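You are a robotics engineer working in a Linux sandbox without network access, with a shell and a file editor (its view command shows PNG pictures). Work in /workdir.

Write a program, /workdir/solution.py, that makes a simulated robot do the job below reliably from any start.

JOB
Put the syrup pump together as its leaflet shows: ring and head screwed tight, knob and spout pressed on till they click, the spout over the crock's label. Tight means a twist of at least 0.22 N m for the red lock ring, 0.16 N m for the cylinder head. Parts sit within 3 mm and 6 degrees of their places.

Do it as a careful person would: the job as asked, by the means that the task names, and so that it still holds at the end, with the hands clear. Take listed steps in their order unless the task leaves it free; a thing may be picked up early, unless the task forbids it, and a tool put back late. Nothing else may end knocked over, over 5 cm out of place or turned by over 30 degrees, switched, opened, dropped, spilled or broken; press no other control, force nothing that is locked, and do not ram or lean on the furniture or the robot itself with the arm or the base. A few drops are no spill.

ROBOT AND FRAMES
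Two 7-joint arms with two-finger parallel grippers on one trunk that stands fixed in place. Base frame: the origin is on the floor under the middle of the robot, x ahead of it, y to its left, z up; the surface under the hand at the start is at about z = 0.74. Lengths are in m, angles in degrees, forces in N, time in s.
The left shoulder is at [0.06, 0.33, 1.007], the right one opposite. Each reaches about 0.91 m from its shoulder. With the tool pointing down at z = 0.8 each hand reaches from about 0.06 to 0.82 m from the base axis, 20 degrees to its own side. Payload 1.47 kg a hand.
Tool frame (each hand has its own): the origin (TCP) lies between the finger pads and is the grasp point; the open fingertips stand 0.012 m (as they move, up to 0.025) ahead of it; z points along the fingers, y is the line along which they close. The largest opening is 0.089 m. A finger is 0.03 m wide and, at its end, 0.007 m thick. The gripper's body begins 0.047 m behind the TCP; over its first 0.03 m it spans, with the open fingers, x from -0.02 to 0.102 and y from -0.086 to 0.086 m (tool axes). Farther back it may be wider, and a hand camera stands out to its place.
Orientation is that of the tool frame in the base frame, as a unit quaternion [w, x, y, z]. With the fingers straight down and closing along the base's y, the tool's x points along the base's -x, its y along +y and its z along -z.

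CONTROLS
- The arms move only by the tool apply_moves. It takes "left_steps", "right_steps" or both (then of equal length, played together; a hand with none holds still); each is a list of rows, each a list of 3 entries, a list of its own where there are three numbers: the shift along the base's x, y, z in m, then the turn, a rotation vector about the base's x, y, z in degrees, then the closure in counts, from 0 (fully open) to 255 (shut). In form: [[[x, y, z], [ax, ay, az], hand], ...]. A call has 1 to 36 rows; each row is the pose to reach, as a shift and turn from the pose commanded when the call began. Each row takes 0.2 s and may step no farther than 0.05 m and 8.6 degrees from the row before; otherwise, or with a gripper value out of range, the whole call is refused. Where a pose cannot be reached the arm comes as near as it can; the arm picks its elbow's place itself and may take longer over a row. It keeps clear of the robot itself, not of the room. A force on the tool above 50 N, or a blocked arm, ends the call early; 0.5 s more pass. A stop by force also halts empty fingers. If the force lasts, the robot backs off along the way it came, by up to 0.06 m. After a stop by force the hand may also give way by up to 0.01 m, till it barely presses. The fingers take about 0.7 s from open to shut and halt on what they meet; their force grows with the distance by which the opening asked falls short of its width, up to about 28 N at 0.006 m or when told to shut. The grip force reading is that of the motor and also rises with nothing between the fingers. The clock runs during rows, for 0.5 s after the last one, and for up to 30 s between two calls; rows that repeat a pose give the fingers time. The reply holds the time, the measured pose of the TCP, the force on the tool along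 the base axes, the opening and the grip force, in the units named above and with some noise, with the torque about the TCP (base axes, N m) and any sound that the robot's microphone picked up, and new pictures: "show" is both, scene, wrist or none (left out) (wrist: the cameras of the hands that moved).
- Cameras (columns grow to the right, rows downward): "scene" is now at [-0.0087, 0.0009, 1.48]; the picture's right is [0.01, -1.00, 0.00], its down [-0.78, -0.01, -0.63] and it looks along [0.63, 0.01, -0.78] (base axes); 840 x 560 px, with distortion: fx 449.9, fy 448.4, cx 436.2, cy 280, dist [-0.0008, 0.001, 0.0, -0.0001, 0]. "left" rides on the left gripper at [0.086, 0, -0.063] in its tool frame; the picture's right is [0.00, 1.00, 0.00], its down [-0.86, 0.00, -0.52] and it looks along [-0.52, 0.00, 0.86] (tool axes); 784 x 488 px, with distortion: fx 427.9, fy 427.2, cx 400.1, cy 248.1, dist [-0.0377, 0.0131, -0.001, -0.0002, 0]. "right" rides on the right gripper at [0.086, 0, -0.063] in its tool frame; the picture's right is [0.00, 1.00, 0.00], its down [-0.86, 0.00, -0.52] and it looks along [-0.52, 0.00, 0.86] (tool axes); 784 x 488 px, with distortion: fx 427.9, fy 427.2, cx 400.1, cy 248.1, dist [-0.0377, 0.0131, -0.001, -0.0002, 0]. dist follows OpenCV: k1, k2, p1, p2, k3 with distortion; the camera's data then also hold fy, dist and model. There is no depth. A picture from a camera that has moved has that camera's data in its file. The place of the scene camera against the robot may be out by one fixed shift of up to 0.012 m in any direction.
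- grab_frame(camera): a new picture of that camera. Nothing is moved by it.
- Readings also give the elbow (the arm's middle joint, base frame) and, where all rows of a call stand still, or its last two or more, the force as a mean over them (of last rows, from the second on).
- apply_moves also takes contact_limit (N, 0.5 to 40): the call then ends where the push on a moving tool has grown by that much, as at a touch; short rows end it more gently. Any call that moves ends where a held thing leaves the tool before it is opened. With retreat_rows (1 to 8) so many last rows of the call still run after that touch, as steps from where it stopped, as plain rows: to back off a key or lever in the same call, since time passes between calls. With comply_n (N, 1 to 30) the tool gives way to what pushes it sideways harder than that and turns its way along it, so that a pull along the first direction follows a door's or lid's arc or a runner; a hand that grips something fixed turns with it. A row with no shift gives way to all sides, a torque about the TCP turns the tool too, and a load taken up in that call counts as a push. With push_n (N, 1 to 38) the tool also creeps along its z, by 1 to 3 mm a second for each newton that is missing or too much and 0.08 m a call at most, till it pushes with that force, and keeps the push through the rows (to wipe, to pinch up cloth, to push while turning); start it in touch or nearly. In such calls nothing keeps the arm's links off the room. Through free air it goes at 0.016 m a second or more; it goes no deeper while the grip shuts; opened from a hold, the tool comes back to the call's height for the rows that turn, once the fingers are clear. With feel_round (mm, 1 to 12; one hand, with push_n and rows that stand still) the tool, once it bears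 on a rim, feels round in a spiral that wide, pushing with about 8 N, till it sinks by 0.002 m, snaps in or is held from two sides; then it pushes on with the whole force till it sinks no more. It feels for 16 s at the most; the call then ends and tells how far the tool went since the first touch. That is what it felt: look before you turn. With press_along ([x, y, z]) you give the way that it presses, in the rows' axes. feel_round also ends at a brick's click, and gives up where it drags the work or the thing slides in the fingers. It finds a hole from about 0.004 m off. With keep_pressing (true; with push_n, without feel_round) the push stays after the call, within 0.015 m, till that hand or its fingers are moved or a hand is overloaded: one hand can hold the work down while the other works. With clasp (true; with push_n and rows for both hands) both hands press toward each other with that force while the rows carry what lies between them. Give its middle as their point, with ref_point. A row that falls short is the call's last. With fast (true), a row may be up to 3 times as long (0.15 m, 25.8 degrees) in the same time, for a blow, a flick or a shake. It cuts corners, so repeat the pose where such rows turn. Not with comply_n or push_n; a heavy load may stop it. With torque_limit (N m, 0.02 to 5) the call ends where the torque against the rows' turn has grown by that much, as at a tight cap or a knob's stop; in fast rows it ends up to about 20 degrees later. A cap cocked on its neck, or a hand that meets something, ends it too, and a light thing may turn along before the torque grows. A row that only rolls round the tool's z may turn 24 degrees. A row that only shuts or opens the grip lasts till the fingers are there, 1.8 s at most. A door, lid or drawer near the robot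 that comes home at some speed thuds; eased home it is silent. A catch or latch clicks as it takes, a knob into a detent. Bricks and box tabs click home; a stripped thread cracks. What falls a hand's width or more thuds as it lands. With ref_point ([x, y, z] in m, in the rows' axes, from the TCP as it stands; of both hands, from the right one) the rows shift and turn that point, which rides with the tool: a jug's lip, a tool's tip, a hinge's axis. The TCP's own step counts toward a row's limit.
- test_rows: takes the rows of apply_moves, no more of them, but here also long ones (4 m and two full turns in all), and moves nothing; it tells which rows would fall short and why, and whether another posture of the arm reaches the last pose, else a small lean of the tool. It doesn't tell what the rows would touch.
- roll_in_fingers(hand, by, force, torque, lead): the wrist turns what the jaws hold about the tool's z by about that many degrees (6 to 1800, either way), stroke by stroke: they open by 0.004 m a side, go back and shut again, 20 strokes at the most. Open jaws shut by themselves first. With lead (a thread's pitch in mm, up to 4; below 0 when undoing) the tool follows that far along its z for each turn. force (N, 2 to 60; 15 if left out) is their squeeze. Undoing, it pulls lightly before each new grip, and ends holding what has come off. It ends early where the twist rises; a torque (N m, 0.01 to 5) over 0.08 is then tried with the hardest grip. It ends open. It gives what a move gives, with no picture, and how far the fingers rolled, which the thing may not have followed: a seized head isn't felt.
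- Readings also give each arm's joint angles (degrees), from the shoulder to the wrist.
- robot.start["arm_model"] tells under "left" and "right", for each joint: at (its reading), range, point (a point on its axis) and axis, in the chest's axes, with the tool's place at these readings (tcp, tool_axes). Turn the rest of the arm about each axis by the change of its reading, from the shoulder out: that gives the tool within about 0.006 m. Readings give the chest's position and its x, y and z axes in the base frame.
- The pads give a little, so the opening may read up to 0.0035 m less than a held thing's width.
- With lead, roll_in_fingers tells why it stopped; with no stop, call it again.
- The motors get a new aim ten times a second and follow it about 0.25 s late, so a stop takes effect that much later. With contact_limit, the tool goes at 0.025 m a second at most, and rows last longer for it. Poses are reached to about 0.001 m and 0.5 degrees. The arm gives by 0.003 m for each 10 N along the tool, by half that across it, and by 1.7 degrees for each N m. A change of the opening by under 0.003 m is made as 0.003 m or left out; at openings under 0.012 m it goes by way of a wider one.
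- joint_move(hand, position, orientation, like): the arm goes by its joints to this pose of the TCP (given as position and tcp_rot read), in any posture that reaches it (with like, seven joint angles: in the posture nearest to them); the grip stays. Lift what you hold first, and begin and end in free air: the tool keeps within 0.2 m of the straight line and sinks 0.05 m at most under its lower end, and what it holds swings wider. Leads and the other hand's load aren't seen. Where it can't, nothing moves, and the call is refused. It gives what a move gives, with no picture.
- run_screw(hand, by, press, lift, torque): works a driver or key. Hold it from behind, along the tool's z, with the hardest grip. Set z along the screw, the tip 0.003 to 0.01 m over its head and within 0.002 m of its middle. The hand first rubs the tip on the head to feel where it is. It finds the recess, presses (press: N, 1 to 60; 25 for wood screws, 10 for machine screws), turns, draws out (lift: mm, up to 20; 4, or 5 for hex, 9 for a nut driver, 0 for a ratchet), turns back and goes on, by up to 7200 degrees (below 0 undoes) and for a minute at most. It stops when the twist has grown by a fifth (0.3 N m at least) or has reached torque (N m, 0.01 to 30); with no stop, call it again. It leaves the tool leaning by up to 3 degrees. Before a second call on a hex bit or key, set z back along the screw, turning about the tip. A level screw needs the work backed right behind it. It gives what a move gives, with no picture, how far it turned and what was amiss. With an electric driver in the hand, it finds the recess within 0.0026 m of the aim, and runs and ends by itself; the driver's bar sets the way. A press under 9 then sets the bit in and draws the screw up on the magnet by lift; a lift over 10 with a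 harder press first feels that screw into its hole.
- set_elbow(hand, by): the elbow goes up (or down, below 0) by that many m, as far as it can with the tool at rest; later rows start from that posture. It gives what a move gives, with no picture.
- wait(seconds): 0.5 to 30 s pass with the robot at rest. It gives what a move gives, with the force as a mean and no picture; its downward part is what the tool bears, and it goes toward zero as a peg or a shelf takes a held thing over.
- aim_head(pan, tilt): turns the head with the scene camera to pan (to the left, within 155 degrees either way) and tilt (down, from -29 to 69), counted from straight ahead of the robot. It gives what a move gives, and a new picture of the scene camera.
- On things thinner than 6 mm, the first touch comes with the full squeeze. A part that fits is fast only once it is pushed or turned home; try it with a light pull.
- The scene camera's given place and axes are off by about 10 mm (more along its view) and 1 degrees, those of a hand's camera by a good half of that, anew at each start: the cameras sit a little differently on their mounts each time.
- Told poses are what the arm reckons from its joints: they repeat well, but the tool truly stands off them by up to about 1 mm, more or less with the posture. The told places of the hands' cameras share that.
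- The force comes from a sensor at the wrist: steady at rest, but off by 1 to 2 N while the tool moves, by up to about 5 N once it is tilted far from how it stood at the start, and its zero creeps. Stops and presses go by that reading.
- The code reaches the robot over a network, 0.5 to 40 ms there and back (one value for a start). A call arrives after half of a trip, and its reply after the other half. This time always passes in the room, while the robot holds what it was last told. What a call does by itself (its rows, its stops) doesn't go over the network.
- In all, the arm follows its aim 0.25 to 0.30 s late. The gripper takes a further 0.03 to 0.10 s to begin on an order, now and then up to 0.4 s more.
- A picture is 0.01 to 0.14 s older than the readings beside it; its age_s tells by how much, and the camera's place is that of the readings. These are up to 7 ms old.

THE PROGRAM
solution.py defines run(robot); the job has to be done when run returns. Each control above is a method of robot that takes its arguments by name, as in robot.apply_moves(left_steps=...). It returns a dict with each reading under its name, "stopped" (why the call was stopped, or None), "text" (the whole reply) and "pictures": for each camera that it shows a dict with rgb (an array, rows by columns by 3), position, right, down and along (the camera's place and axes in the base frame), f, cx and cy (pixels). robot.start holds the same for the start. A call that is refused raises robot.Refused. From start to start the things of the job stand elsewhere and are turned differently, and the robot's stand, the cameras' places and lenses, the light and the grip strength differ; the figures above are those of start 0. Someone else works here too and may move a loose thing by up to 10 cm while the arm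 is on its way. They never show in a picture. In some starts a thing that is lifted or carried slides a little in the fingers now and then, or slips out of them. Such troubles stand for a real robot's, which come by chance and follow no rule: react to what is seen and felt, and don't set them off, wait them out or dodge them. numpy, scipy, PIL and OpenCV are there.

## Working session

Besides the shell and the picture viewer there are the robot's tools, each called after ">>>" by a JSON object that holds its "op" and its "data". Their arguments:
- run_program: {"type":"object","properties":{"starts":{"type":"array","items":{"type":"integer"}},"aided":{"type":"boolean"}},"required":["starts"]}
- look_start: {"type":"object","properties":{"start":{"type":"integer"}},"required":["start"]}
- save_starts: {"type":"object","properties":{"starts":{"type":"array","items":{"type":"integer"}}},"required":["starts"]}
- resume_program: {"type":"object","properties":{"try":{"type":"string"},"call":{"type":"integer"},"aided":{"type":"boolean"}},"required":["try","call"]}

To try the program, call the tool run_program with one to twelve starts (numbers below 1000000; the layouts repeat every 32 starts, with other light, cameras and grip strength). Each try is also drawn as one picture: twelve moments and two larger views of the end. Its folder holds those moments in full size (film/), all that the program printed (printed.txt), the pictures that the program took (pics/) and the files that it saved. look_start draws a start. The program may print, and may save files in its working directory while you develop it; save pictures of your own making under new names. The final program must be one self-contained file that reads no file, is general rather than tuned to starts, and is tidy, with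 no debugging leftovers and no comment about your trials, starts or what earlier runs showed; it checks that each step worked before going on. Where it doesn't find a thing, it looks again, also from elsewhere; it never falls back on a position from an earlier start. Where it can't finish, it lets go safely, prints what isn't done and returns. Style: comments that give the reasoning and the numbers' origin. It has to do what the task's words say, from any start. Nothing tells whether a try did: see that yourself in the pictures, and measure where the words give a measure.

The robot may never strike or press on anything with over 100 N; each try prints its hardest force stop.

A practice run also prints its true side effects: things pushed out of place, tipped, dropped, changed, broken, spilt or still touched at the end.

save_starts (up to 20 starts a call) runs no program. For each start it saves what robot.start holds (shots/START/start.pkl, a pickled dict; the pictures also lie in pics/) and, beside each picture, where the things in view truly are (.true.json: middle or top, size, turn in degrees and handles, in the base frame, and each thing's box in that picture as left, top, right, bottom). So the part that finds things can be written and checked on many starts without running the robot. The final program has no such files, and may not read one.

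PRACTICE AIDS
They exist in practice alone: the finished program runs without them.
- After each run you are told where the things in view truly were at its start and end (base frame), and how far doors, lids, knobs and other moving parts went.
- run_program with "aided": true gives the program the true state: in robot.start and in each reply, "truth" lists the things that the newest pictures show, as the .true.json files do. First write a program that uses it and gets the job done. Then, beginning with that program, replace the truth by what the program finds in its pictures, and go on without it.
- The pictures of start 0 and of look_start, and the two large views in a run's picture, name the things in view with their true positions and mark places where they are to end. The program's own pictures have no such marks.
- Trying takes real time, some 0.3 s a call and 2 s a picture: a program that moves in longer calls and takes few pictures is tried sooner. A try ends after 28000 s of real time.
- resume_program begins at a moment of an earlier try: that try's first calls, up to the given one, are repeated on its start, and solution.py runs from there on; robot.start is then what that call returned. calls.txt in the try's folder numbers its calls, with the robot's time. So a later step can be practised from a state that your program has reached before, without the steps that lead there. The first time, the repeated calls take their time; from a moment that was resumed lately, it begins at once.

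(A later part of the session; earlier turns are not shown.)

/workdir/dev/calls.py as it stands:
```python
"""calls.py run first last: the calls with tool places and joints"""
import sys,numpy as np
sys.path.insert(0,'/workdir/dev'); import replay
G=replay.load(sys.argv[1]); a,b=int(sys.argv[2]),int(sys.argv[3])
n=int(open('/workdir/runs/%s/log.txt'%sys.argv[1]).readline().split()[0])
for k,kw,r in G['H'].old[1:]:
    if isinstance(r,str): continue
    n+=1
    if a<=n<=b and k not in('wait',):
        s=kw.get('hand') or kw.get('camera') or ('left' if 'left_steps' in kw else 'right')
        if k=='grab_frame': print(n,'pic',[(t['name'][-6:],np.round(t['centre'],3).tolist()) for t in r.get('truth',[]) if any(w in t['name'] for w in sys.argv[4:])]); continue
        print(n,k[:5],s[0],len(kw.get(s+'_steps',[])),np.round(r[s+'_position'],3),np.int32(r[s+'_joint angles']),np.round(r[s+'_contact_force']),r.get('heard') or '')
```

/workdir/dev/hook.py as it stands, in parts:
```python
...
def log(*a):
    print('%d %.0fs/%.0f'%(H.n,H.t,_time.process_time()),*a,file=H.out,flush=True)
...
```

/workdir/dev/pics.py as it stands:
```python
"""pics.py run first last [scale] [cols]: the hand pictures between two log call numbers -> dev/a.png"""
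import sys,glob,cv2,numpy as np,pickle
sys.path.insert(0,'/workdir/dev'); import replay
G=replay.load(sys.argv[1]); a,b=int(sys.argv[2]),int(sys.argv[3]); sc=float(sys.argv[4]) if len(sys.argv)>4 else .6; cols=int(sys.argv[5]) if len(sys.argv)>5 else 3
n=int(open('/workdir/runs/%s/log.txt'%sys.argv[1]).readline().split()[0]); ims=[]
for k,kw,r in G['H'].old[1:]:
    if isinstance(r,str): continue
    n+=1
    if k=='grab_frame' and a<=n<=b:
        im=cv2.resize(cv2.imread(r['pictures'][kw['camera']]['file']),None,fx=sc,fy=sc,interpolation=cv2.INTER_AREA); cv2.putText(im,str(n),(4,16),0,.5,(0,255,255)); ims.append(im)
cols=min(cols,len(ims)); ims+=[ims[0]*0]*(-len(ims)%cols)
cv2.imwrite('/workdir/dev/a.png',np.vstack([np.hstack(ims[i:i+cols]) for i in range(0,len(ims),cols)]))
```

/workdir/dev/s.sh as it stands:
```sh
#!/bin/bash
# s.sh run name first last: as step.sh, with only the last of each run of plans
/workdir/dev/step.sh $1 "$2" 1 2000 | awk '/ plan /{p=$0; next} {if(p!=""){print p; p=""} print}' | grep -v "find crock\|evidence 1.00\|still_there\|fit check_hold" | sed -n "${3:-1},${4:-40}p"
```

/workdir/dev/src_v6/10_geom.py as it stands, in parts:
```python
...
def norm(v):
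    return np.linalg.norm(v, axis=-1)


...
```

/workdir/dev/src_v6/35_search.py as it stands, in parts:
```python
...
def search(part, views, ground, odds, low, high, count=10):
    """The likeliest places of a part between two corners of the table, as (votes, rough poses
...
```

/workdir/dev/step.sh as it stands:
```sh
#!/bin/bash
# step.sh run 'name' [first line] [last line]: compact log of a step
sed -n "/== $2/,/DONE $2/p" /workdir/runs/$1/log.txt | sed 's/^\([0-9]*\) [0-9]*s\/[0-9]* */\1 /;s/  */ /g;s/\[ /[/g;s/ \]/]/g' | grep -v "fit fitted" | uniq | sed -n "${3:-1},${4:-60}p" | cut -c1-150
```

```bash
cd /workdir && cat dev/hook.py
```

```text
# ======================= development hook =======================
import pickle as _pk, time as _time, os as _os, sys as _sys, traceback as _tb, json as _json, glob as _glob
np.set_printoptions(suppress=True, linewidth=200, precision=3)
cv2.setNumThreads(1)
_NAME = {'crock':'syrup crock','drying board':'drying board','pump body':'pump body','cover':'crock cover','lock ring':'red lock ring','small ball':'small valve ball','large ball':'large valve ball','spring':'pump spring','plunger':'plunger','cylinder head':'cylinder head','collar':'portion collar','knob':'pump knob','spout':'pump spout'}
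class H: n=0; t=0; truth=[]; out=None; rec=None; old=[]; job=None; stop=None; resume=None; quiet=0; pics=[]
def log(*a):
    print('%d %.0fs/%.0f'%(H.n,H.t,_time.process_time()),*a,file=H.out,flush=True)
def _records(d):
    out=[]
    with open(d+'/rec.pkl','rb') as f:
        while True:
            try: out.append(_pk.load(f))
            except Exception: break
    for side in('left','right'):
        fs=iter(sorted(_glob.glob(d+'/pics/*_%s.png'%side),key=lambda f:int(f.split('/')[-1].split('_')[0]))[1:])
        for k,kw,r in out[1:]:
            if not isinstance(r,str) and side in r['pictures'] and 'file' not in r['pictures'][side]: r['pictures'][side]['file']=next(fs,'')
    return out
def _rgb(r):
    r=dict(r); r['pictures']={k:dict(p,rgb=cv2.imread(p['file'])[:,:,::-1].copy()) if _os.path.exists(p.get('file','')) else p for k,p in r.get('pictures',{}).items()}; return r
def _strip(r,live=True):
    r={k:v for k,v in r.items() if k!='text'}
    r['pictures']={k:{a:b for a,b in p.items() if a!='rgb'} for k,p in (r.get('pictures') or {}).items()}
    return r
class Ended(BaseException): pass
H.drop={}; H.fuse=None; H.rng=None
def _fault(robot,k,kw):
    """practice only: lets the held part fall"""
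    a=H.job and H.job.arm
    if not(a and a.held and H.drop.get(a.held.name,0)>0 and k in('apply_moves','joint_move') and 'contact_limit' not in kw): return
    H.rng=H.rng or np.random.default_rng(int(abs(robot.start['pictures']['left']['f']*1000)))
    if H.fuse is None: H.fuse=H.rng.choice([1,1,1,2,2,3])
    H.fuse-=1
    if H.fuse>=0: return
    H.fuse=None; n=H.drop[a.held.name]; H.drop[a.held.name]-=1
    if H.rng.random()>n: return
    key=a.side+'_steps'; still=[[0,0,0],[0,0,0],255]; rows=kw.get(key,[still]); i=H.rng.integers(len(rows)//3,len(rows))
    rows=rows[:i]+[[*rows[i][:2],int(255*(1-(a.read('width')+.007)/WIDEST))]]
    r=robot.apply_moves(**{key:rows}); r=dict(robot.apply_moves(**{key:[still]})); r['stopped']='the held thing left the tool'
    log('DROP',a.held.name,r[a.side+'_position']); return r
class Rob:
    def __init__(s,robot):
        s.r=robot; s.Refused=robot.Refused
        s.start=H.old[0][2] if H.old else robot.start
        if H.rec: _pk.dump(('start',{},_strip(s.start)),H.rec)
        s.i=0
    def __getattr__(s,k):
        def f(**kw):
            s.i+=1
            if s.i<len(H.old):
                k0,kw0,r=H.old[s.i]
                if k0!=k: log('DIVERGED',k0,k); raise Ended
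                if not isinstance(r,str): r=_rgb(r)
            else:
                try: r=_fault(s.r,k,kw) or getattr(s.r,k)(**kw)
                except s.Refused as e: r=str(e)
            if isinstance(r,str):
                if H.rec: _pk.dump((k,kw,r),H.rec); H.rec.flush()
                log('REFUSED',k,r); raise s.Refused(r)
            H.n+=1; H.t=r.get('time_s',H.t)
            if H.rec: _pk.dump((k,kw,_strip(r)),H.rec); H.rec.flush()
            if r.get('truth'): H.truth=r['truth']; H.all=r['truth']+[t for t in getattr(H,'all',[]) if not any(t['name']==u['name'] and (t['name']!='portion collar' or norm(np.subtract(t['centre'],u['centre']))<.01) for u in r['truth'])]
            if r.get('stopped') and 'asked' not in r['stopped']: log('   STOP',r['stopped'][:150])
            if r.get('heard'): log('   HEARD',r['heard'])
            for key in r:
                if 'out of reach' in key or 'short' in key: log('   SHORT',key[:60],str(r[key])[:100])
            return r
        return f
def _vs(thing,frame):
    if frame is None: return 'none'
    sk=carry(frame,thing.shape.skin); c=carry(frame,(CROCK if thing.name=='crock' else thing.shape).middle)
    T=[t for t in getattr(H,'all',[]) if t['name']==_NAME[thing.name]]
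    s='%s hd%.1f ln%.1f'%(c,heading(frame),lean(frame))
    if T:
        t=min(T,key=lambda t:norm(c-t['centre'])); s+=' err%s true hd%.0f ln%.0f'%(((c-t['centre'])*1e3).round(1),wrapped(t['yaw']-90),t['tilt'])
    return s
def _after(cls,name,fn):
    old=getattr(cls,name) if cls else globals()[name]
    def new(*a,**k):
        r=old(*a,**k)
        try: fn(r,*a,**k)
        except Ended: raise
        except Exception: log('hook error',_tb.format_exc()[-300:])
        return r
    if cls: setattr(cls,name,new)
    else: globals()[name]=new
def _plan(p):
    if not p.arm: return 'none'
    return 'w%d '%p.grip.width+'%.1f %s pad%s pick hd%.0f ln%.0f place hd%.0f ln%.0f'%(p.cost,p.arm.side,(carry(inverse(p.grasp),p.grip.contact)*1e3).round(),heading(p.pick),180-lean(p.pick),heading(p.goal@p.grasp),180-lean(p.goal@p.grasp))
def _fit(r,shape,guess,*a,**k):
    who=_sys._getframe(2).f_code.co_name
    if who not in('fitted','<listcomp>'): log('    fit',who,'m%.2f'%r[1],swing(guess,r[0]).round(1),((carry(r[0],k.get('pivot',shape.middle))-carry(guess,k.get('pivot',shape.middle)))*1e3).round(1))
_after(None,'fit',_fit)
_after(None,'camera_in_tool',lambda r,s:log('camera q%.2f'%r[1],swing(CAMERA,r[0]),(r[0]-CAMERA)[:3,3]*1e3))
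_after(None,'lettering',lambda r,v,c,o:log('lettering',r,'hd%.0f'%heading(c),v.eye))
_after(Bench,'find',lambda r,b,t,*a:log('  find',t.name,'m%.2f'%r[1],_vs(t,r[0])))
_after(Part,'measure',lambda r,t,*a:_sys._getframe(2).f_code.co_name=='locate' and log('  measure',t.name,'m%.2f'%r[1],_vs(t,r[0])))
_after(Planner,'carrying',lambda r,*a:(r.arm or r.cost==np.inf) and log('  plan',_plan(r)))
_after(Arm,'twist',lambda r,a,x:_sys._getframe(2).f_code.co_name=='tighten' and log('    twist %.2f'%(r-_sys._getframe(2).f_locals['slack']),a.read('contact_force')))
_after(Part,'evidence',lambda r,*a:len(a)>3 and log('    evidence %.2f'%r))
_after(Planner,'bearing',lambda r,*a:log('  bearing',_plan(r)))
_after(Job,'find_label',lambda r,j:log('label',_vs(j.crock,j.crock.pose)))
_after(Job,'take',lambda r,j,p:log('  taken w',j.arm.read('width'),j.arm.read('grip_force')))
_after(Job,'check_hold',lambda r,j,v:log('  hold',_vs(j.arm.held,v[-1].tool@j.arm.hold)))
_after(Arm,'touches',lambda r,a,g,*b,**k:log('    touches',_sys._getframe(2).f_code.co_name,r,((a.tool-g)[:3,3]*1e3).round(1),a.read('contact_force')))
_after(Arm,'push',lambda r,a,f,free:log('    push',f,a.tool[:3,3].round(4),a.read('contact_force')))
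_after(Arm,'follow',lambda r,a,f,**k:'torque_limit' in k and log('    turn',r,len(f),'left %.0f'%swing(a.tool,f[-1])[2],'z%.4f'%a.tool[2,3],a.read('contact_force'),a.read('torque'),'wound %.0f'%_sys._getframe(3).f_locals.get('wound')))
_after(Job,'assemble',lambda r,j,p,*c:log('DONE',p.name,_vs(p,j.crock.pose@p.seat(p.home))))
def _oc(r,j):
    T={t['name']:t for t in H.all}; c=T['syrup crock']
    log('  OFF seen',((r[0]-r[1])[:3,3]*1e3).round(1),'%.1f'%wrapped(heading(r[0])-heading(r[1])),*[(n,np.r_[np.subtract(T[n]['centre'],c['centre'])[:2]*1e3,T[n]['yaw']-c['yaw']].round().tolist()) for n in('pump body','crock cover')],c['centre'],c['yaw'])
_after(Job,'off_centre',_oc)
_persist=Job.persist
def _snap(j):
    b=j.bench
    return dict(n=H.n,k=H.k,i=H.rob.i,poses=[t.pose for t in b.things],levels={b.things.index(p):v for p,v in b.levels.items()},strangers=b.strangers[::2,::2].astype(np.float32),
        arms=[(a.camera,a.grey,a.opening) for a in j.arms],arm=j.arms.index(j.arm),label=b.label,readings=_strip(j.link.readings),all=getattr(H,'all',[]))
def _restore(j,s):
    b=j.bench
    for t,p in zip(b.things,s['poses']):
        t.pose=p
        if p is not None: t.hint=t.middle[:2]
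    b.label=s.get('label',b.crock.pose[:3,0])
    for i,v in s['levels'].items(): b.mount(b.things[i],v)
    b.strangers=np.kron(s['strangers'],np.ones((2,2),np.float32))
    for a,v in zip(j.arms,s['arms']): a.camera,a.grey,a.opening=v
    j.arm=j.arms[s['arm']]; j.link.readings.update(s['readings']); H.n=s['n']; H.all=s['all']; H.rob.i=s['i']
H.k=-1; H.state=None
def _p(j,name,step,*a):
    H.job=j; H.k+=1
    if H.state and H.k<H.state['k']: return True
    if H.state and H.k==H.state['k']:
        _restore(j,H.state)
        if H.resume and H.resume[2:]:
            j.link.readings.update(H.rob.r.start); j.arm=j.arms[H.resume[2]=='right']; j.arm.opening=0; p=a[0]
            p.pose,p.hint,p.fallen=None,j.arm.tool[:2,3],True; j.collect()
    elif H.rec and H.k: _pk.dump(_snap(j),open('snap%d.pkl'%H.n,'wb'))
    if name==H.stop: raise Ended
    def s(*a):
        log('==',name)
        try: return step(*a)
        except Trouble as e:
            log('TROUBLE',name,e,'@',' '.join(f.name for f in _tb.extract_tb(e.__traceback__) if f.name not in('new','s','act','follow','call')))
            H.bad=getattr(H,'bad',0)+('to be seen' in str(e))+.5*('no hand' in str(e))
            if H.drop and H.bad>=1: raise Ended
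            raise
    return _persist(j,name,s,*a)
Job.persist=_p
_run=run
def run(robot):
    H.out=open('log.txt','w'); H.rec=open('rec.pkl','wb')
    if H.resume:
        d='/workdir/runs/'+H.resume[0]; H.state=_pk.load(open(d+'/snap%d.pkl'%H.resume[1],'rb')); H.old=_records(d)[:1]; H.state['i']=0
        _pk.dump(H.state,open('snap%d.pkl'%H.resume[1],'wb'))
    H.rob=Rob(robot)
    try: _run(H.rob)
    except Ended: pass
    except Exception: log('CRASH',_tb.format_exc()); print('CRASH',_tb.format_exc()[-200:])
    import resource; log('END memory',resource.getrusage(resource.RUSAGE_SELF).ru_maxrss//1024)
```

```bash
cd /workdir && dev/s.sh 051_start219 'spring' 1 70 | cut -c1-190
```

```text
373 == spring
373 plan w28 5.2 right pad[0. 0. 18.] pick hd89 ln19 place hd-108 ln30
384 measure spring m0.55 [0.64 -0.368 0.773] hd-91.3 ln47.5 err[0.5 -0.4 -0.5] true hd-178 ln47
384 plan w28 4.6 right pad[0. 0. 18.] pick hd89 ln17 place hd-108 ln30
390 touches take True [0.4 0.2 3.6] [0.8 0.3 1.]
392 taken w 0.0277 28.1
399 hold [0.693 -0.014 0.988] hd147.1 ln0.1 err[0.7 1. 2.1] true hd-4 ln3
399 measure crock m0.50 [0.667 0.031 0.79] hd146.9 ln0.0 err[1. -1.5 0.3] true hd149 ln0
401 touches aim False [-0.2 0.2 0.6] [0.4 0. 0.3]
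403 hold [0.7 0.008 0.92] hd147.1 ln0.0 err[0.2 1.2 1.8] true hd-4 ln3
403 fit opening_for m0.54 [-0. -0. 0.3] [0.2 0.2 0.8]
408 touches feel_into True [0.2 0.3 11.4] [0.7 0.3 1.1]
411 hold [0.7 0.009 0.92] hd147.1 ln0.4 err[0.5 1.9 1.8] true hd-4 ln3
416 touches feel_into True [0.1 -0.1 11.1] [0.8 0.2 0.8]
419 hold [0.701 0.011 0.92] hd147.1 ln0.2 err[0.6 1.8 1.7] true hd-4 ln3
424 touches feel_into True [-0. 0.4 11.2] [0.6 0.2 0.7]
427 hold [0.7 0.008 0.92] hd146.6 ln0.3 err[0.4 1.6 2.1] true hd-5 ln3
432 touches feel_into True [0.1 -0.3 11.3] [0.6 -0.2 0.9]
435 hold [0.702 0.012 0.92] hd147.1 ln0.4 err[0.1 1.3 2.] true hd-4 ln4
440 touches feel_into True [0.2 -0.2 11.4] [0.2 0.2 1.1]
443 hold [0.699 0.006 0.92] hd147.1 ln0.3 err[0.1 1.4 1.8] true hd-4 ln3
448 touches feel_into True [-0.2 -0.4 10.8] [0.6 0.2 1.1]
451 hold [0.699 0.01 0.92] hd147.1 ln0.4 err[0.2 2.1 1.7] true hd-4 ln4
456 touches feel_into True [-0.2 -0.6 11.5] [0.3 0.3 1.1]
459 hold [0.701 0.008 0.92] hd146.7 ln0.1 err[0.4 1.6 1.8] true hd-4 ln4
464 touches feel_into True [0.1 -0.3 11.3] [0.6 -0.2 0.7]
467 hold [0.699 0.008 0.92] hd147.2 ln0.4 err[0.9 1.3 1.9] true hd-4 ln4
472 touches feel_into True [0.3 -0.1 11.4] [0.7 -0.1 0.8]
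475 hold [0.703 0.009 0.92] hd146.8 ln0.3 err[0.7 1.5 1.5] true hd-4 ln4
480 touches feel_into True [0.2 -0.3 10.8] [0.8 -0.2 0.2]
483 hold [0.702 0.014 0.921] hd146.6 ln0.2 err[0.9 1.9 2.6] true hd-5 ln3
488 touches feel_into True [0.1 0.3 11.6] [0.8 0.1 1.]
491 hold [0.699 0.003 0.92] hd146.6 ln0.2 err[0.6 1.9 1.8] true hd-5 ln4
496 touches feel_into True [0.5 -0.2 12.2] [0.5 -0.8 0.8]
499 hold [0.703 0.016 0.917] hd147.0 ln0.1 err[1. 1.5 -1.5] true hd-4 ln3
504 touches feel_into True [-0.2 -0.4 8.2] [0.6 0.2 0.9]
507 hold [0.699 0.002 0.918] hd147.0 ln0.5 err[1. 1. -1.4] true hd-4 ln4
512 touches feel_into True [-0.1 -0.5 8.4] [0. 0. 0.8]
515 hold [0.699 0.012 0.917] hd147.1 ln0.4 err[0.5 1.8 -1.] true hd-4 ln4
520 touches feel_into True [0.2 -0.1 8.6] [0.9 0.1 1.]
523 hold [0.697 0.011 0.918] hd147.1 ln0.4 err[0.4 2. -1.4] true hd-4 ln4
528 touches feel_into True [-0.2 -0.2 8.6] [0.6 0.1 1.2]
531 hold [0.697 0.009 0.917] hd147.1 ln0.4 err[1.1 2. -0.8] true hd-4 ln4
536 touches feel_into True [0.1 -0.1 8.4] [0.5 0.1 0.9]
539 hold [0.698 0.006 0.917] hd146.7 ln0.3 err[1. 1.4 -0.7] true hd-4 ln3
544 touches feel_into True [-0.9 0.9 8.2] [0.3 0.2 0.9]
547 hold [0.702 0.005 0.918] hd146.7 ln0.4 err[1. 1.8 -1.3] true hd-4 ln4
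552 touches feel_into True [0.1 0.1 8.5] [0.5 0.2 0.5]
555 hold [0.703 0.006 0.918] hd146.7 ln0.4 err[0.4 2. -1.5] true hd-4 ln3
560 touches feel_into True [0.2 0. 8.6] [0.7 0.2 1.]
563 hold [0.704 0.009 0.917] hd146.9 ln0.5 err[0.8 1.8 -0.6] true hd-4 ln4
568 touches feel_into True [0.2 -0.2 8.6] [0.1 -0.3 0.6]
571 hold [0.703 0.011 0.918] hd146.9 ln0.2 err[1. 1.4 -1.3] true hd-4 ln3
571 TROUBLE spring it doesn't go in @ assemble put_on feel_into
572 REFUSED joint_move it found no way there; nothing moved
577 touches set_down True [-0.5 0.3 2.] [0.3 0.4 1.1]
591 == spring
591 plan w28 8.5 right pad[5. 0. 22.] pick hd89 ln13 place hd-93 ln60
601 measure spring m0.49 [0.64 -0.369 0.775] hd-89.9 ln47.7 err[0.7 -2. 1.8] true hd-158 ln49
601 plan w28 8.3 right pad[5. 0. 22.] pick hd90 ln12 place hd-93 ln60
606 touches take False [0. 0. 0.2] [0.4 0.3 0.2]
608 taken w 0.0277 27.7
609 REFUSED joint_move it found no way there; nothing moved
611 REFUSED joint_move it found no way there; nothing moved
619 hold [0.687 -0.042 0.981] hd164.2 ln34.5 err[0.4 1.2 -0.4] true hd28 ln35
619 measure crock m0.48 [0.667 0.031 0.79] hd147.3 ln0.0 err[1.3 -1.4 0.4] true hd149 ln0
621 touches aim False [-0.2 -0.7 0.4] [0.2 0.1 -0.4]
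623 hold [0.7 0.008 0.92] hd147.4 ln0.0 err[0.5 1.2 0.1] true hd12 ln1
623 fit opening_for m0.48 [-0. -0. -0.2] [-0.1 -0.1 0.9]
628 touches feel_into True [0.2 -0.2 9.4] [0.5 0.4 0.7]
```

```bash
cd /workdir && dev/s.sh 051_start219 'knob' 1 30 | cut -c1-190
```

```text
955 == knob
955 plan w40 2.9 right pad[0. 0. 17.] pick hd-80 ln22 place hd27 ln22
961 measure knob m0.49 [0.613 -0.24 0.761] hd-155.9 ln0.0 err[0.3 -0.9 0.5] true hd25 ln0
961 plan w40 3.0 right pad[0. -0. 17.] pick hd-81 ln22 place hd12 ln22
966 touches take False [0.1 0.3 -0.4] [0.4 0.6 0.7]
968 taken w 0.0395 27.9
974 hold [0.67 0.003 1.022] hd-175.1 ln14.6 err[0.3 -1.3 0.3] true hd155 ln15
974 measure crock m0.50 [0.666 0.032 0.79] hd146.8 ln0.0 err[0.2 -0.5 0.2] true hd149 ln0
976 touches aim False [-0.3 0. -0.9] [0.3 0.6 0.1]
978 hold [0.699 0.009 0.958] hd146.6 ln0.3 err[0.2 -0.8 0.7] true hd118 ln0
978 fit opening_for m0.55 [-0.3 -0.1 -0.] [0.1 0. -0.2]
982 touches feel_into False [0.4 0.3 3.5] [-0.7 0.1 5.2]
984 touches put_on True [1.3 0.3 14.2] [0.6 0.5 2.]
987 bearing w0 4.9 right pad[-12. 0. 21.] pick hd27 ln30 place hd27 ln30
994 measure crock m0.44 [0.666 0.032 0.79] hd146.9 ln0.0 err[0.3 -0.5 0.1] true hd149 ln0
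994 fit sight m0.60 [0.2 0.1 0.] [1.3 0.2 -0.1]
999 touches reach_for False [0.3 0.2 0.8] [0.6 0.5 2.]
1000 push 14 [0.702 0.011 0.98] [-1.3 -0.6 16.]
1001 push 20 [0.702 0.011 0.98] [-2.1 -0.8 21.2]
1002 push 26 [0.702 0.011 0.98] [-1.9 -1. 27.6]
1003 STOP stopped in row 8 (right hand): the arm was blocked; the commanded pose is now the measured one
1003 HEARD snap
1003 TROUBLE knob stopped in row 8 (right hand): the arm was blocked; the commanded pose is now the measured one @ assemble press push
1018 == knob
1024 measure crock m0.53 [0.666 0.032 0.79] hd146.8 ln0.0 err[0.4 -0.4 0.1] true hd149 ln0
1024 fit sight m0.59 [0.1 -0.6 -0.] [-0.1 -0.1 0.3]
1024 DONE knob [0.7 0.01 0.936] hd146.8 ln0.0 err[0.8 -0.3 -0.5] true hd117 ln0
```

```bash
cd /workdir && export OMP_NUM_THREADS=1 OPENBLAS_NUM_THREADS=1; dev/s.sh 051_start219 'spring' 70 90 | cut -c1-190; python dev/pics.py 051_start219 386 436 0.7 3; grep -h "touches feel_into" runs/05*/log.txt | wc -l; for d in runs/045* runs/05*; do echo -n "$(basename $d):$(dev/step.sh $(basename $d) spring 1 2000 | grep -c 'touches feel_into') "; done
```

```text
628 touches feel_into True [0.2 -0.2 9.4] [0.5 0.4 0.7]
631 hold [0.7 0.009 0.918] hd147.2 ln0.1 err[-0.1 0.9 -0.1] true hd12 ln1
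635 touches feel_into False [0.4 0.2 -0.1] [-0.1 0.3 -0.4]
636 touches put_on False [-0.5 -0. -0.2] [0.4 -0.1 -0.6]
645 measure crock m0.46 [0.667 0.03 0.79] hd147.1 ln0.0 err[0.9 -1.8 0.5] true hd149 ln0
645 fit sight m0.47 [-2.1 0.9 -0.] [1. -2.7 -0.6]
645 DONE spring [0.701 0.008 0.805] hd147.1 ln0.0 err[0.5 -0.5 0.] true hd14 ln0
263
045_start200:0 045_start201:0 045_start202:0 045_start203:0 045_start204:0 045_start205:0 045_start206:0 045_start207:0 045_start208:0 045_start209:0 045_start210:0 045_start211:0 050_start200:18 050_start204:1 050_start205:1 050_start209:1 050_start210:3 050_start212:1 050_start213:1 050_start214:1 050_start215:1 050_start216:1 050_start217:1 050_start218:1 051_start219:23 051_start220:1 051_start221:1 051_start222:1 051_start223:1 051_start224:1 051_start225:1 051_start226:1 051_start227:1 051_start228:1 051_start229:1 051_start232:8 sed: can't read /workdir/runs/045_start200/log.txt: No such file or directory
sed: can't read /workdir/runs/045_start201/log.txt: No such file or directory
sed: can't read /workdir/runs/045_start202/log.txt: No such file or directory
sed: can't read /workdir/runs/045_start203/log.txt: No such file or directory
sed: can't read /workdir/runs/045_start204/log.txt: No such file or directory
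sed: can't read /workdir/runs/045_start205/log.txt: No such file or directory
sed: can't read /workdir/runs/045_start206/log.txt: No such file or directory
sed: can't read /workdir/runs/045_start207/log.txt: No such file or directory
sed: can't read /workdir/runs/045_start208/log.txt: No such file or directory
sed: can't read /workdir/runs/045_start209/log.txt: No such file or directory
sed: can't read /workdir/runs/045_start210/log.txt: No such file or directory
sed: can't read /workdir/runs/045_start211/log.txt: No such file or directory
```

View /workdir/dev/a.png

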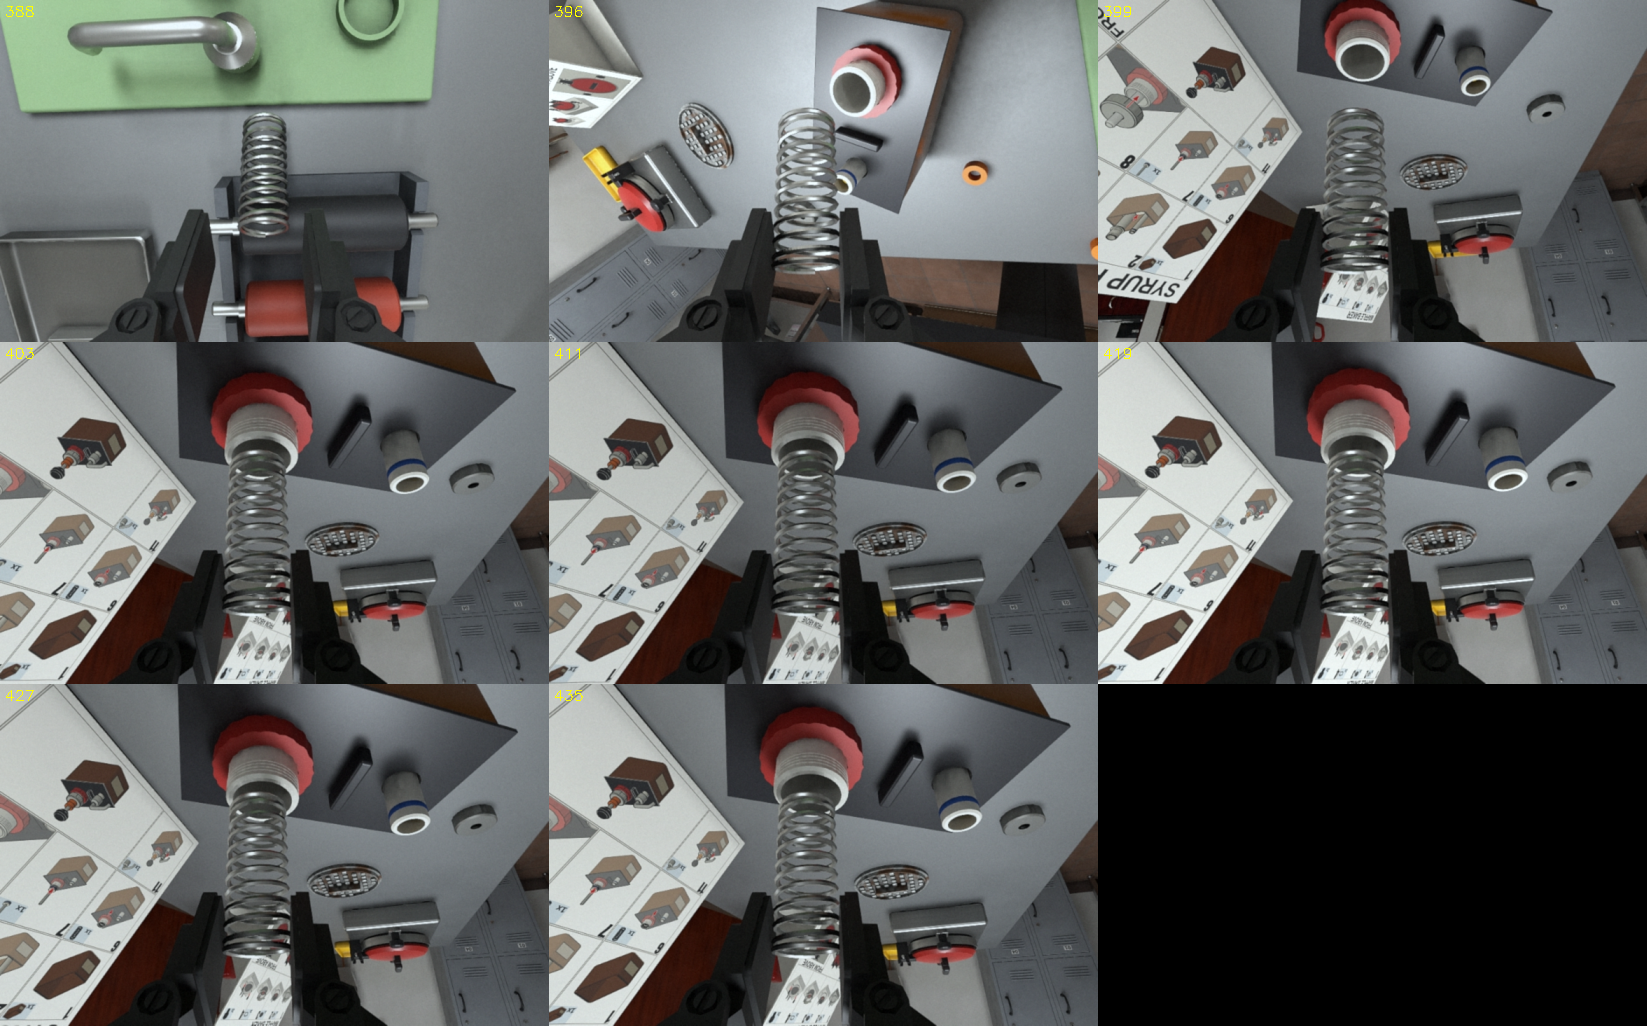

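```bash
cd /workdir && export OMP_NUM_THREADS=1 OPENBLAS_NUM_THREADS=1; dev/s.sh 051_start222 'spout' 1 45 | cut -c1-220
```

```text
674 == spout
674 plan none
674 bearing w22 6.0 left pad[-0. 0. 13.] pick hd-4 ln15 place hd-4 ln15
674 plan w30 14.1 left pad[0. -0. 18.] pick hd95 ln33 place hd86 ln75
674 bearing w22 6.0 left pad[-0. 0. 13.] pick hd-4 ln15 place hd-4 ln15
682 measure crock m0.37 [0.533 0.174 0.79] hd175.6 ln0.0 err[-1.8 0.9 -0.] true hd176 ln0
682 fit sight m0.51 [-0.9 -0.3 0.6] [0.5 -0.8 0.4]
687 touches reach_for False [-0. 0.4 -0.7] [0.4 0.1 0.3]
700 measure crock m0.35 [0.583 0.241 0.79] hd174.4 ln0.0 err[1.7 1.5 -0.1] true hd175 ln0
700 fit sight m0.49 [-0.9 -0.4 0.6] [0.5 -0.8 0.3]
700 plan w30 14.0 left pad[0. -0. 18.] pick hd95 ln33 place hd84 ln75
707 measure spout m0.41 [0.416 0.086 0.752] hd-172.4 ln108.0 err[-0. -1.3 -0.4] true hd8 ln108
707 plan w30 13.9 left pad[0. -0. 18.] pick hd97 ln33 place hd84 ln75
712 touches take False [-0.5 0.1 0.3] [0.1 -0.3 0.3]
714 taken w 0.0296 28.0
715 DROP spout [0.4485, 0.0847, 1.1402]
716 STOP the held thing left the tool
716 TROUBLE spout it slipped out of the fingers @ assemble put_on aim look_closely go swing_over
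729 == spout
742 find spout m0.12 [0.564 0.178 0.764] hd174.7 ln1.0 err[-154.9 -37. 12.3] true hd-94 ln108
742 find spout m0.12 [0.484 0.219 0.79] hd85.4 ln170.9 err[-235.4 4.1 37.7] true hd-94 ln108
755 find spout m0.21 [0.363 0.213 0.766] hd-90.2 ln5.6 err[-355.9 -1.8 14.4] true hd-94 ln108
755 find spout m0.16 [0.359 0.175 0.746] hd-93.9 ln25.9 err[-359.7 -40.2 -5.9] true hd-94 ln108
770 find spout m0.29 [0.723 0.212 0.749] hd84.6 ln108.0 err[4. -3.4 -3.2] true hd-94 ln108
770 find spout m0.23 [0.701 0.196 0.777] hd134.3 ln66.3 err[-17.6 -19.1 24.7] true hd-94 ln108
783 find spout m0.42 [0.72 0.215 0.751] hd87.1 ln108.0 err[1.4 0. -1.] true hd-94 ln108
783 find spout m0.19 [0.71 0.178 0.765] hd159.9 ln59.7 err[-9. -37. 13.3] true hd-94 ln108
783 plan none
783 bearing w22 6.1 left pad[-0. 0. 13.] pick hd-6 ln15 place hd-6 ln15
783 plan w30 15.4 left pad[0. 0. 22.] pick hd-6 ln48 place hd84 ln60
783 bearing w22 6.1 left pad[-0. 0. 13.] pick hd-6 ln15 place hd-6 ln15
791 measure crock m0.38 [0.583 0.241 0.79] hd174.4 ln0.0 err[1.7 1.7 -0.1] true hd175 ln0
791 fit sight m0.52 [-0.9 -0.3 0.6] [0.5 -0.8 0.3]
796 touches reach_for False [0.3 0.1 -0.1] [-0.1 0. 0.2]
809 measure crock m0.36 [0.543 0.307 0.79] hd174.0 ln0.0 err[-2. 1.3 -0.2] true hd175 ln0
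809 fit sight m0.51 [-0.9 -0.4 0.6] [0.4 -0.8 0.2]
809 plan w30 15.1 left pad[0. 0. 22.] pick hd-6 ln48 place hd84 ln60
817 measure spout m0.54 [0.72 0.215 0.751] hd86.4 ln108.0 err[1.4 0.1 -1.2] true hd-94 ln108
817 plan w30 15.3 left pad[0. -0. 22.] pick hd-3 ln63 place hd84 ln45
821 STOP stopped in row 12 (left hand): the arm was blocked (forearm on something outside); the commanded pose is now the measured one
821 TROUBLE spout stopped in row 12 (left hand): the arm was blocked (forearm on something outside); the commanded pose is now the measured one @ asse
837 == spout
837 plan w30 21.5 left pad[0. -0. 22.] pick hd-3 ln63 place hd84 ln45
837 bearing w22 5.9 left pad[-0. 0. 13.] pick hd-6 ln15 place hd-6 ln15
837 plan w30 21.5 left pad[0. -0. 22.] pick hd-3 ln63 place hd84 ln45
```

```bash
cd /workdir && export OMP_NUM_THREADS=1 OPENBLAS_NUM_THREADS=1; dev/s.sh 051_start228 'small ball' 1 30 | cut -c1-220; grep "small ball" runs/051_start228/log.txt | head -5 | cut -c1-200; dev/s.sh 051_start229 'pump body' 1 60 | cut -c1-170
```

```text
266 == small ball
266 plan none
266 bearing w22 1.0 left pad[0. 0. 13.] pick hd0 ln0 place hd0 ln0
266 plan none
266 TROUBLE small ball no hand can get at it @ assemble take approach make_plan
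277 == small ball
291 find small ball m0.55 [0.671 -0.239 0.745] hd0.0 ln0.0 err[-0. 2.3 -0.5] true hd-15 ln0
291 plan w13 17.3 right pad[-12. 0. 22.] pick hd90 ln45 place hd-45 ln45
291 bearing w22 1.0 right pad[0. 0. 13.] pick hd0 ln0 place hd0 ln0
291 plan w13 17.3 right pad[-12. 0. 22.] pick hd90 ln45 place hd-45 ln45
297 measure small ball m0.56 [0.671 -0.24 0.747] hd0.6 ln0.0 err[-0.2 0.8 0.8] true hd-15 ln0
297 plan w13 9.5 right pad[12. -0. 21.] pick hd91 ln7 place hd150 ln7
305 measure small ball m0.59 [0.671 -0.24 0.747] hd0.8 ln0.0 err[-0.3 0.7 0.6] true hd-15 ln0
305 plan w13 9.5 right pad[12. -0. 21.] pick hd91 ln7 place hd-75 ln7
310 touches take False [0.2 0.1 -0.9] [0.1 -0.4 -0.2]
312 taken w 0.0127 28.0
319 hold [0.562 0.06 0.963] hd160.9 ln2.4 err[0.1 0. 0.] true hd160 ln3
319 measure crock m0.42 [0.614 0.069 0.79] hd-179.8 ln0.0 err[1.3 1.1 0.2] true hd-179 ln0
321 touches aim False [-0.1 -0.1 0.1] [-0.1 -0.2 0.5]
323 hold [0.565 0.069 0.892] hd-179.7 ln0.4 err[0.6 0.7 0.2] true hd179 ln0
323 fit opening_for m0.44 [-0. -0. 0.5] [-0.1 -0.5 1.]
327 touches put_on False [-1.1 -0. -0.2] [-0.4 -1. 0.5]
334 measure crock m0.44 [0.613 0.069 0.79] hd-179.5 ln0.0 err[0.4 1.3 0.3] true hd-179 ln0
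334 fit sight m0.37 [0. -0. -0.] [0.8 1.2 -0.2]
334 DONE small ball [0.563 0.069 0.859] hd-179.5 ln0.0 err[-0.6 -0.2 -0.] true hd179 ln7
50 69s/23   find small ball m0.55 [ 0.67  -0.238  0.747] hd-0.1 ln0.0 err[-0.9  2.7  0.6] true hd-15 ln0
266 434s/59 == small ball
266 434s/98 TROUBLE small ball no hand can get at it @ assemble take approach make_plan
277 480s/102 == small ball
291 504s/103   find small ball m0.55 [ 0.671 -0.239  0.745] hd0.0 ln0.0 err[-0.   2.3 -0.5] true hd-15 ln0
54 == pump body
54 plan w38 2.1 left pad[-0. 0. 12.] pick hd-109 ln7 place hd90 ln7
62 measure pump body m0.51 [0.606 0.139 0.805] hd-18.8 ln0.0 err[-0.4 0.1 0.7] true hd-19 ln0
62 plan w38 1.2 left pad[0. 0. 12.] pick hd71 ln7 place hd-90 ln7
69 touches take False [-0. 0.4 -0.6] [-0.3 0.4 0.5]
71 taken w 0.038 27.4
78 hold [0.587 0.047 0.979] hd141.3 ln5.3 err[9.2 17.2 19.2] true hd140 ln20
78 measure crock m0.24 [0.569 0.01 0.79] hd179.1 ln0.0 err[-0.6 0.9 -0.] true hd-180 ln0
82 touches aim True [0.2 0.3 7.8] [0.1 0. -1.6]
84 hold [0.569 0.016 0.923] hd179.0 ln4.4 err[-1.8 24.6 19.6] true hd-180 ln19
84 fit opening_for m0.37 [-0. 0. 0.4] [0.2 -0.4 0.2]
88 touches ease_into_crock False [0. -1. -10.7] [-0.1 2. 0.6]
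92 touches ease_into_crock True [3.5 0.8 2.3] [0.5 2.6 2.5]
99 hold [0.582 0.043 0.976] hd140.4 ln9.3 err[6. 8.4 15.] true hd138 ln19
99 measure crock m0.30 [0.568 0.006 0.79] hd177.8 ln0.0 err[-7.5 4.4 0.] true hd178 ln0
102 touches aim True [0. 0.3 3.8] [0. 0. -1.3]
104 hold [0.569 0.006 0.92] hd177.6 ln0.7 err[2.5 9.4 16.3] true hd178 ln15
110 hold [0.585 -0.021 0.988] hd-102.6 ln6.9 err[-5.8 4.9 17.7] true hd-101 ln9
110 measure crock m0.32 [0.564 0.007 0.79] hd178.2 ln0.0 err[-12.2 4.5 0.1] true hd178 ln0
113 touches aim True [-0.6 -0.2 14.3] [-0.4 0.1 -1.4]
115 hold [0.564 0.008 0.928] hd179.6 ln4.6 err[2.1 8. 18.9] true hd-179 ln9
121 hold [0.573 -0.008 0.987] hd-122.7 ln8.7 err[-2.9 7.2 19.] true hd-121 ln10
121 measure crock m0.32 [0.565 0.005 0.79] hd178.6 ln0.0 err[-11.5 3.4 -0.] true hd178 ln0
124 touches aim True [-0.4 -0.1 5.1] [-0.1 0. -2.2]
126 hold [0.575 0.001 0.922] hd178.8 ln2.9 err[1.8 4.4 20.1] true hd-180 ln13
126 fit opening_for m0.47 [-0. 0. -0.4] [0. -2.4 0.1]
131 touches ease_into_crock True [-0.1 0. 12.5] [-0.2 0.7 -1.5]
138 hold [0.596 -0.011 0.991] hd-102.3 ln16.8 err[1.4 6.2 21.9] true hd-101 ln12
138 measure crock m0.54 [0.576 0.003 0.79] hd178.0 ln0.0 err[-0.3 0.5 0.] true hd178 ln0
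141 touches aim True [-0.1 0.8 8.] [-0.4 0.4 -1.7]
143 hold [0.575 0.005 0.923] hd177.9 ln1.6 err[3.7 6.1 21.6] true hd-180 ln15
143 fit opening_for m0.47 [-0. 0. -0.] [-0. 0.1 0.1]
148 touches ease_into_crock True [1.5 0.1 11.8] [0.3 -0.2 -1.3]
155 hold [0.585 -0.001 0.992] hd-122.4 ln17.4 err[2.7 12.4 17.9] true hd-118 ln21
155 measure crock m0.53 [0.576 0.003 0.79] hd178.1 ln0.0 err[-0.4 0.6 0.1] true hd178 ln0
158 touches aim True [0.3 0.1 10.7] [-0.4 0.1 -1.9]
160 hold [0.575 0.002 0.926] hd176.1 ln0.5 err[7.2 6.9 18.8] true hd-178 ln17
160 fit opening_for m0.52 [0. 0. 0.1] [-0. 0. 0.1]
166 touches ease_into_crock True [2.7 4.5 19.1] [-1.5 4.5 5.5]
173 hold [0.596 0.059 0.971] hd139.7 ln10.7 err[6.9 5.9 18.5] true hd145 ln17
173 measure crock m0.43 [0.576 0.002 0.79] hd177.8 ln0.0 err[-0.3 0. 0.] true hd178 ln0
176 touches aim True [-0.3 0.1 8.6] [-0.3 -0.1 -2.]
178 hold [0.575 0.001 0.925] hd177.6 ln0.5 err[5.2 8.4 19.8] true hd-174 ln16
178 fit opening_for m0.56 [-0. 0. 0.1] [0.1 -0. 0.1]
183 touches ease_into_crock True [0.2 2.1 13.2] [0. -0.1 -1.4]
190 hold [0.587 -0.006 0.99] hd-122.0 ln13.2 err[0.3 10.7 19.1] true hd-111 ln18
190 measure crock m0.47 [0.576 0.002 0.79] hd177.6 ln0.0 err[-0.2 0.2 0.] true hd178 ln0
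193 touches aim True [0.3 -0.3 13.1] [-0.3 -0.1 -1.9]
195 hold [0.576 0.002 0.929] hd178.7 ln1.2 err[6.3 8.5 21.4] true hd-171 ln16
195 fit opening_for m0.45 [0. 0. 0.4] [0.1 -0. 0.1]
200 touches ease_into_crock True [0.4 0.9 16.1] [-0.4 0.3 -1.4]
207 hold [0.578 0.012 0.986] hd-143.1 ln11.6 err[3.7 11.2 20.5] true hd-133 ln20
207 measure crock m0.55 [0.576 0.002 0.79] hd177.9 ln0.0 err[-0.2 0.1 0.1] true hd178 ln0
210 touches aim True [-0.4 0.3 14.3] [-0.1 0. -2.1]
212 hold [0.576 0.004 0.928] hd178.0 ln2.1 err[5.7 9.8 20.7] true hd-173 ln16
212 fit opening_for m0.53 [0. -0. 0.1] [-0. -0. 0.1]
212 TROUBLE pump body it doesn't go into the crock @ assemble put_on ease_into_crock
218 touches set_down True [-1. -0.4 41.5] [0. 0.4 -1.7]
231 == pump body
231 plan w38 1.6 left pad[-0. 0. 12.] pick hd-109 ln7 place hd88 ln7
```

```bash
cd /workdir && export OMP_NUM_THREADS=1 OPENBLAS_NUM_THREADS=1; cat > dev/slides.py <<'E'
import glob,re,numpy as np
for f in sorted(glob.glob('/workdir/runs/0[3-5]*/log.txt')):
    part=None; seen=False; fits=[]
    for l in open(f):
        m=re.search(r'== (.*)',l)
        if m: part=m.group(1); seen=False
        if 'taken' in l: seen=False
        if 'fit check_hold' in l: fits.append(l.split('check_hold')[1].split()[0])
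        m=re.search(r'^(\d+) .* hold .*ln([\d.]+) err\[(.*?)\] true hd\S+ ln(\d+)',l)
        if m and not seen:
            e=np.array(m.group(3).split(),float); dl=abs(float(m.group(2))-float(m.group(4)))
            if (np.linalg.norm(e)>5 or (dl>6 and dl<90 and 'ball' not in part)) and np.linalg.norm(e)<60:
                print(f.split('/')[3],m.group(1),part,e,'lean',m.group(2),m.group(4),fits[-2:]); seen=True
E
python dev/slides.py; ls runs/0[3-5]*/log.txt | wc -l; grep -n "fit check_hold" runs/051_start229/log.txt | head -6; python dev/calls.py 051_start229 69 84 body
```

```text
030_start37 325 large ball [ 1.1  1.1 -5.1] lean 0.2 1 ['m0.34', 'm0.46']
031_start93 355 spring [-2.5  3.3 18.6] lean 14.7 15 ['m0.28', 'm0.51']
034_start67 729 knob [ 1.6 -0.1 -7.5] lean 10.5 170 ['m0.11', 'm0.41']
035_start67 432 spring [ -1.1 -14.1  -5.4] lean 0.4 34 ['m0.41', 'm0.57']
036_start114 385 spring [ 1.  -1.9 -0.2] lean 79.7 100 ['m0.45', 'm0.54']
039_start135 341 spring [ 0.9 -1.2 -9.8] lean 0.3 0 ['m0.32', 'm0.42']
039_start136 422 spring [  3.5  -6.5 -11.2] lean 19.8 19 ['m0.48', 'm0.56']
039_start136 477 spring [ -3.2  -1.5 -12.6] lean 13.9 15 ['m0.48', 'm0.56']
039_start136 532 spring [ 1.9 -8.6 -7.6] lean 34.7 35 ['m0.48', 'm0.56']
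040_start136 1085 collar [-21.6 -28.4  -7.8] lean 20.6 1 ['m0.18', 'm0.41']
040_start136 1290 collar [-26.2 -23.5  -9.1] lean 23.2 1 ['m0.17', 'm0.40']
040_start136 1476 collar [ -7.1 -28.4  -7.1] lean 37.4 1 ['m0.26', 'm0.33']
040_start136 1662 collar [-27.3 -20.8  -7.5] lean 20.5 1 ['m0.19', 'm0.43']
040_start136 1918 collar [ 3.8 -0.2  6.7] lean 0.3 1 ['m0.40', 'm0.42']
041_start130 402 spring [-0.6  0.  10.2] lean 0.2 1 ['m0.55', 'm0.63']
041_start136 92 pump body [4.2 2.1 3.1] lean 20.1 18 ['m0.25', 'm0.28']
050_start205 392 plunger [-0.8  7.6 27.6] lean 14.6 15 ['m0.12', 'm0.15']
050_start210 380 spring [ 0.2 -1.2  0.5] lean 76.8 103 ['m0.49', 'm0.66']
051_start220 385 plunger [-4.1 -3.5 17.8] lean 8.6 10 ['m0.12', 'm0.26']
051_start229 78 pump body [ 9.2 17.2 19.2] lean 5.3 20 ['m0.03', 'm0.07']
123
30:78 142s/51     fit check_hold m0.03 [-0. -0.  0.] [0. 0. 0.]
31:78 142s/51     fit check_hold m0.07 [ 0.7 -0.3 -0.6] [ 3.2 -0.1  0.6]
36:84 149s/52     fit check_hold m0.08 [ 0.  0. -0.] [-0. -0. -0.]
37:84 149s/52     fit check_hold m0.10 [-0.  -4.6  0.2] [-1.5  0.1  0.2]
43:99 171s/53     fit check_hold m0.05 [ 0.  0. -0.] [-0. -0. -0.]
44:99 171s/53     fit check_hold m0.09 [ 0.9  5.4 -0.3] [3.8 0.1 1.7]
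69 apply l 12 [0.567 0.151 0.865] [ 24  19  -3 109  -7  52  98] [-0.  0.  0.] 
70 apply l 1 [0.567 0.151 0.866] [ 24  19  -3 109  -7  52  98] [-0.  0.  0.] 
71 apply l 8 [0.568 0.151 0.901] [ 25  16  -3 106  -7  57  97] [-0.  0. -2.] 
72 apply l 4 [0.567 0.152 0.981] [25 12 -3 99 -7 68 96] [-0.  0. -2.] 
73 apply l 16 [0.604 0.027 1.044] [ 16  28  14  68  -1  80 -20] [-0.  0. -2.] 
75 pic [('p body', [0.586, -0.018, 0.966])]
76 apply l 10 [0.616 0.027 1.044] [ 10  33  26  62  -8  83 -96] [-0.  0. -2.] 
78 pic [('p body', [0.578, 0.03, 0.96])]
79 joint l 0 [0.61  0.014 1.02 ] [ 27  31   0  66   6  79 -65] [-1.  0. -2.] 
80 apply l 2 [0.609 0.014 0.99 ] [ 26  30   0  72   7  73 -65] [-0.  0. -2.] 
81 apply l 5 [0.61  0.014 0.983] [ 26  30   0  73   7  72 -65] [-0.  0. -2.] 
82 apply l 6 [0.61  0.014 0.983] [ 26  30   0  73   7  73 -65] [ 0.  0. -2.] 
84 pic [('p body', [0.571, -0.009, 0.903])]
```

```bash
cd /workdir && export OMP_NUM_THREADS=1 OPENBLAS_NUM_THREADS=1; python dev/calls.py 051_start222 810 824 crock; grep -h "blocked\|force stop\|above 50" runs/0[45]*/log.txt | cut -c1-200 | grep TROUBLE
```

```text
810 apply l 6 [0.47  0.318 1.06 ] [  9 -25  -6 130  -2  59 -42] [ 1.  0. -0.] 
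811 joint l 0 [0.685 0.183 1.061] [ 16  11  -1  97 -10  43 -63] [ 0. -0. -0.] 
812 apply l 11 [0.686 0.182 0.841] [ 18  28  -5 112 -18  11 -53] [0. 0. 0.] 
814 pic [(' crock', [0.545, 0.306, 0.79]), (' cover', [0.544, 0.308, 0.848])]
815 apply l 11 [0.685 0.182 0.841] [ 34  29 -20 112   6  11   8] [0. 0. 0.] 
817 pic [(' crock', [0.545, 0.306, 0.79]), (' cover', [0.544, 0.308, 0.848])]
818 apply l 1 [0.685 0.182 0.841] [ 34  29 -20 112   6  11   8] [ 0. -0.  0.] 
819 apply l 11 [0.685 0.182 1.06 ] [ 38  12 -25  97  -1  42  11] [-0.  0. -0.] 
820 joint l 0 [0.715 0.184 1.061] [ 61  18 -50 120   2 -14  14] [-0. -0.  0.] 
821 apply l 12 [0.714 0.182 0.827] [ 43  50 -33 118   4 -42  27] [0. 0. 0.] 
822 apply l 4 [0.684 0.185 0.844] [ 47  45 -34 126   5 -44  25] [ 0.  0. -0.] 
823 apply l 3 [0.683 0.186 0.873] [ 48  39 -35 128   4 -41  23] [ 0. -0.  1.] 
824 apply l 1 [0.684 0.186 0.873] [ 48  39 -35 128   4 -41  23] [-0.  0.  0.] 
1003 1480s/149 TROUBLE knob stopped in row 8 (right hand): the arm was blocked; the commanded pose is now the measured one @ assemble press push
821 1471s/322 TROUBLE spout stopped in row 12 (left hand): the arm was blocked (forearm on something outside); the commanded pose is now the measured one @ assemble take approach go
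```

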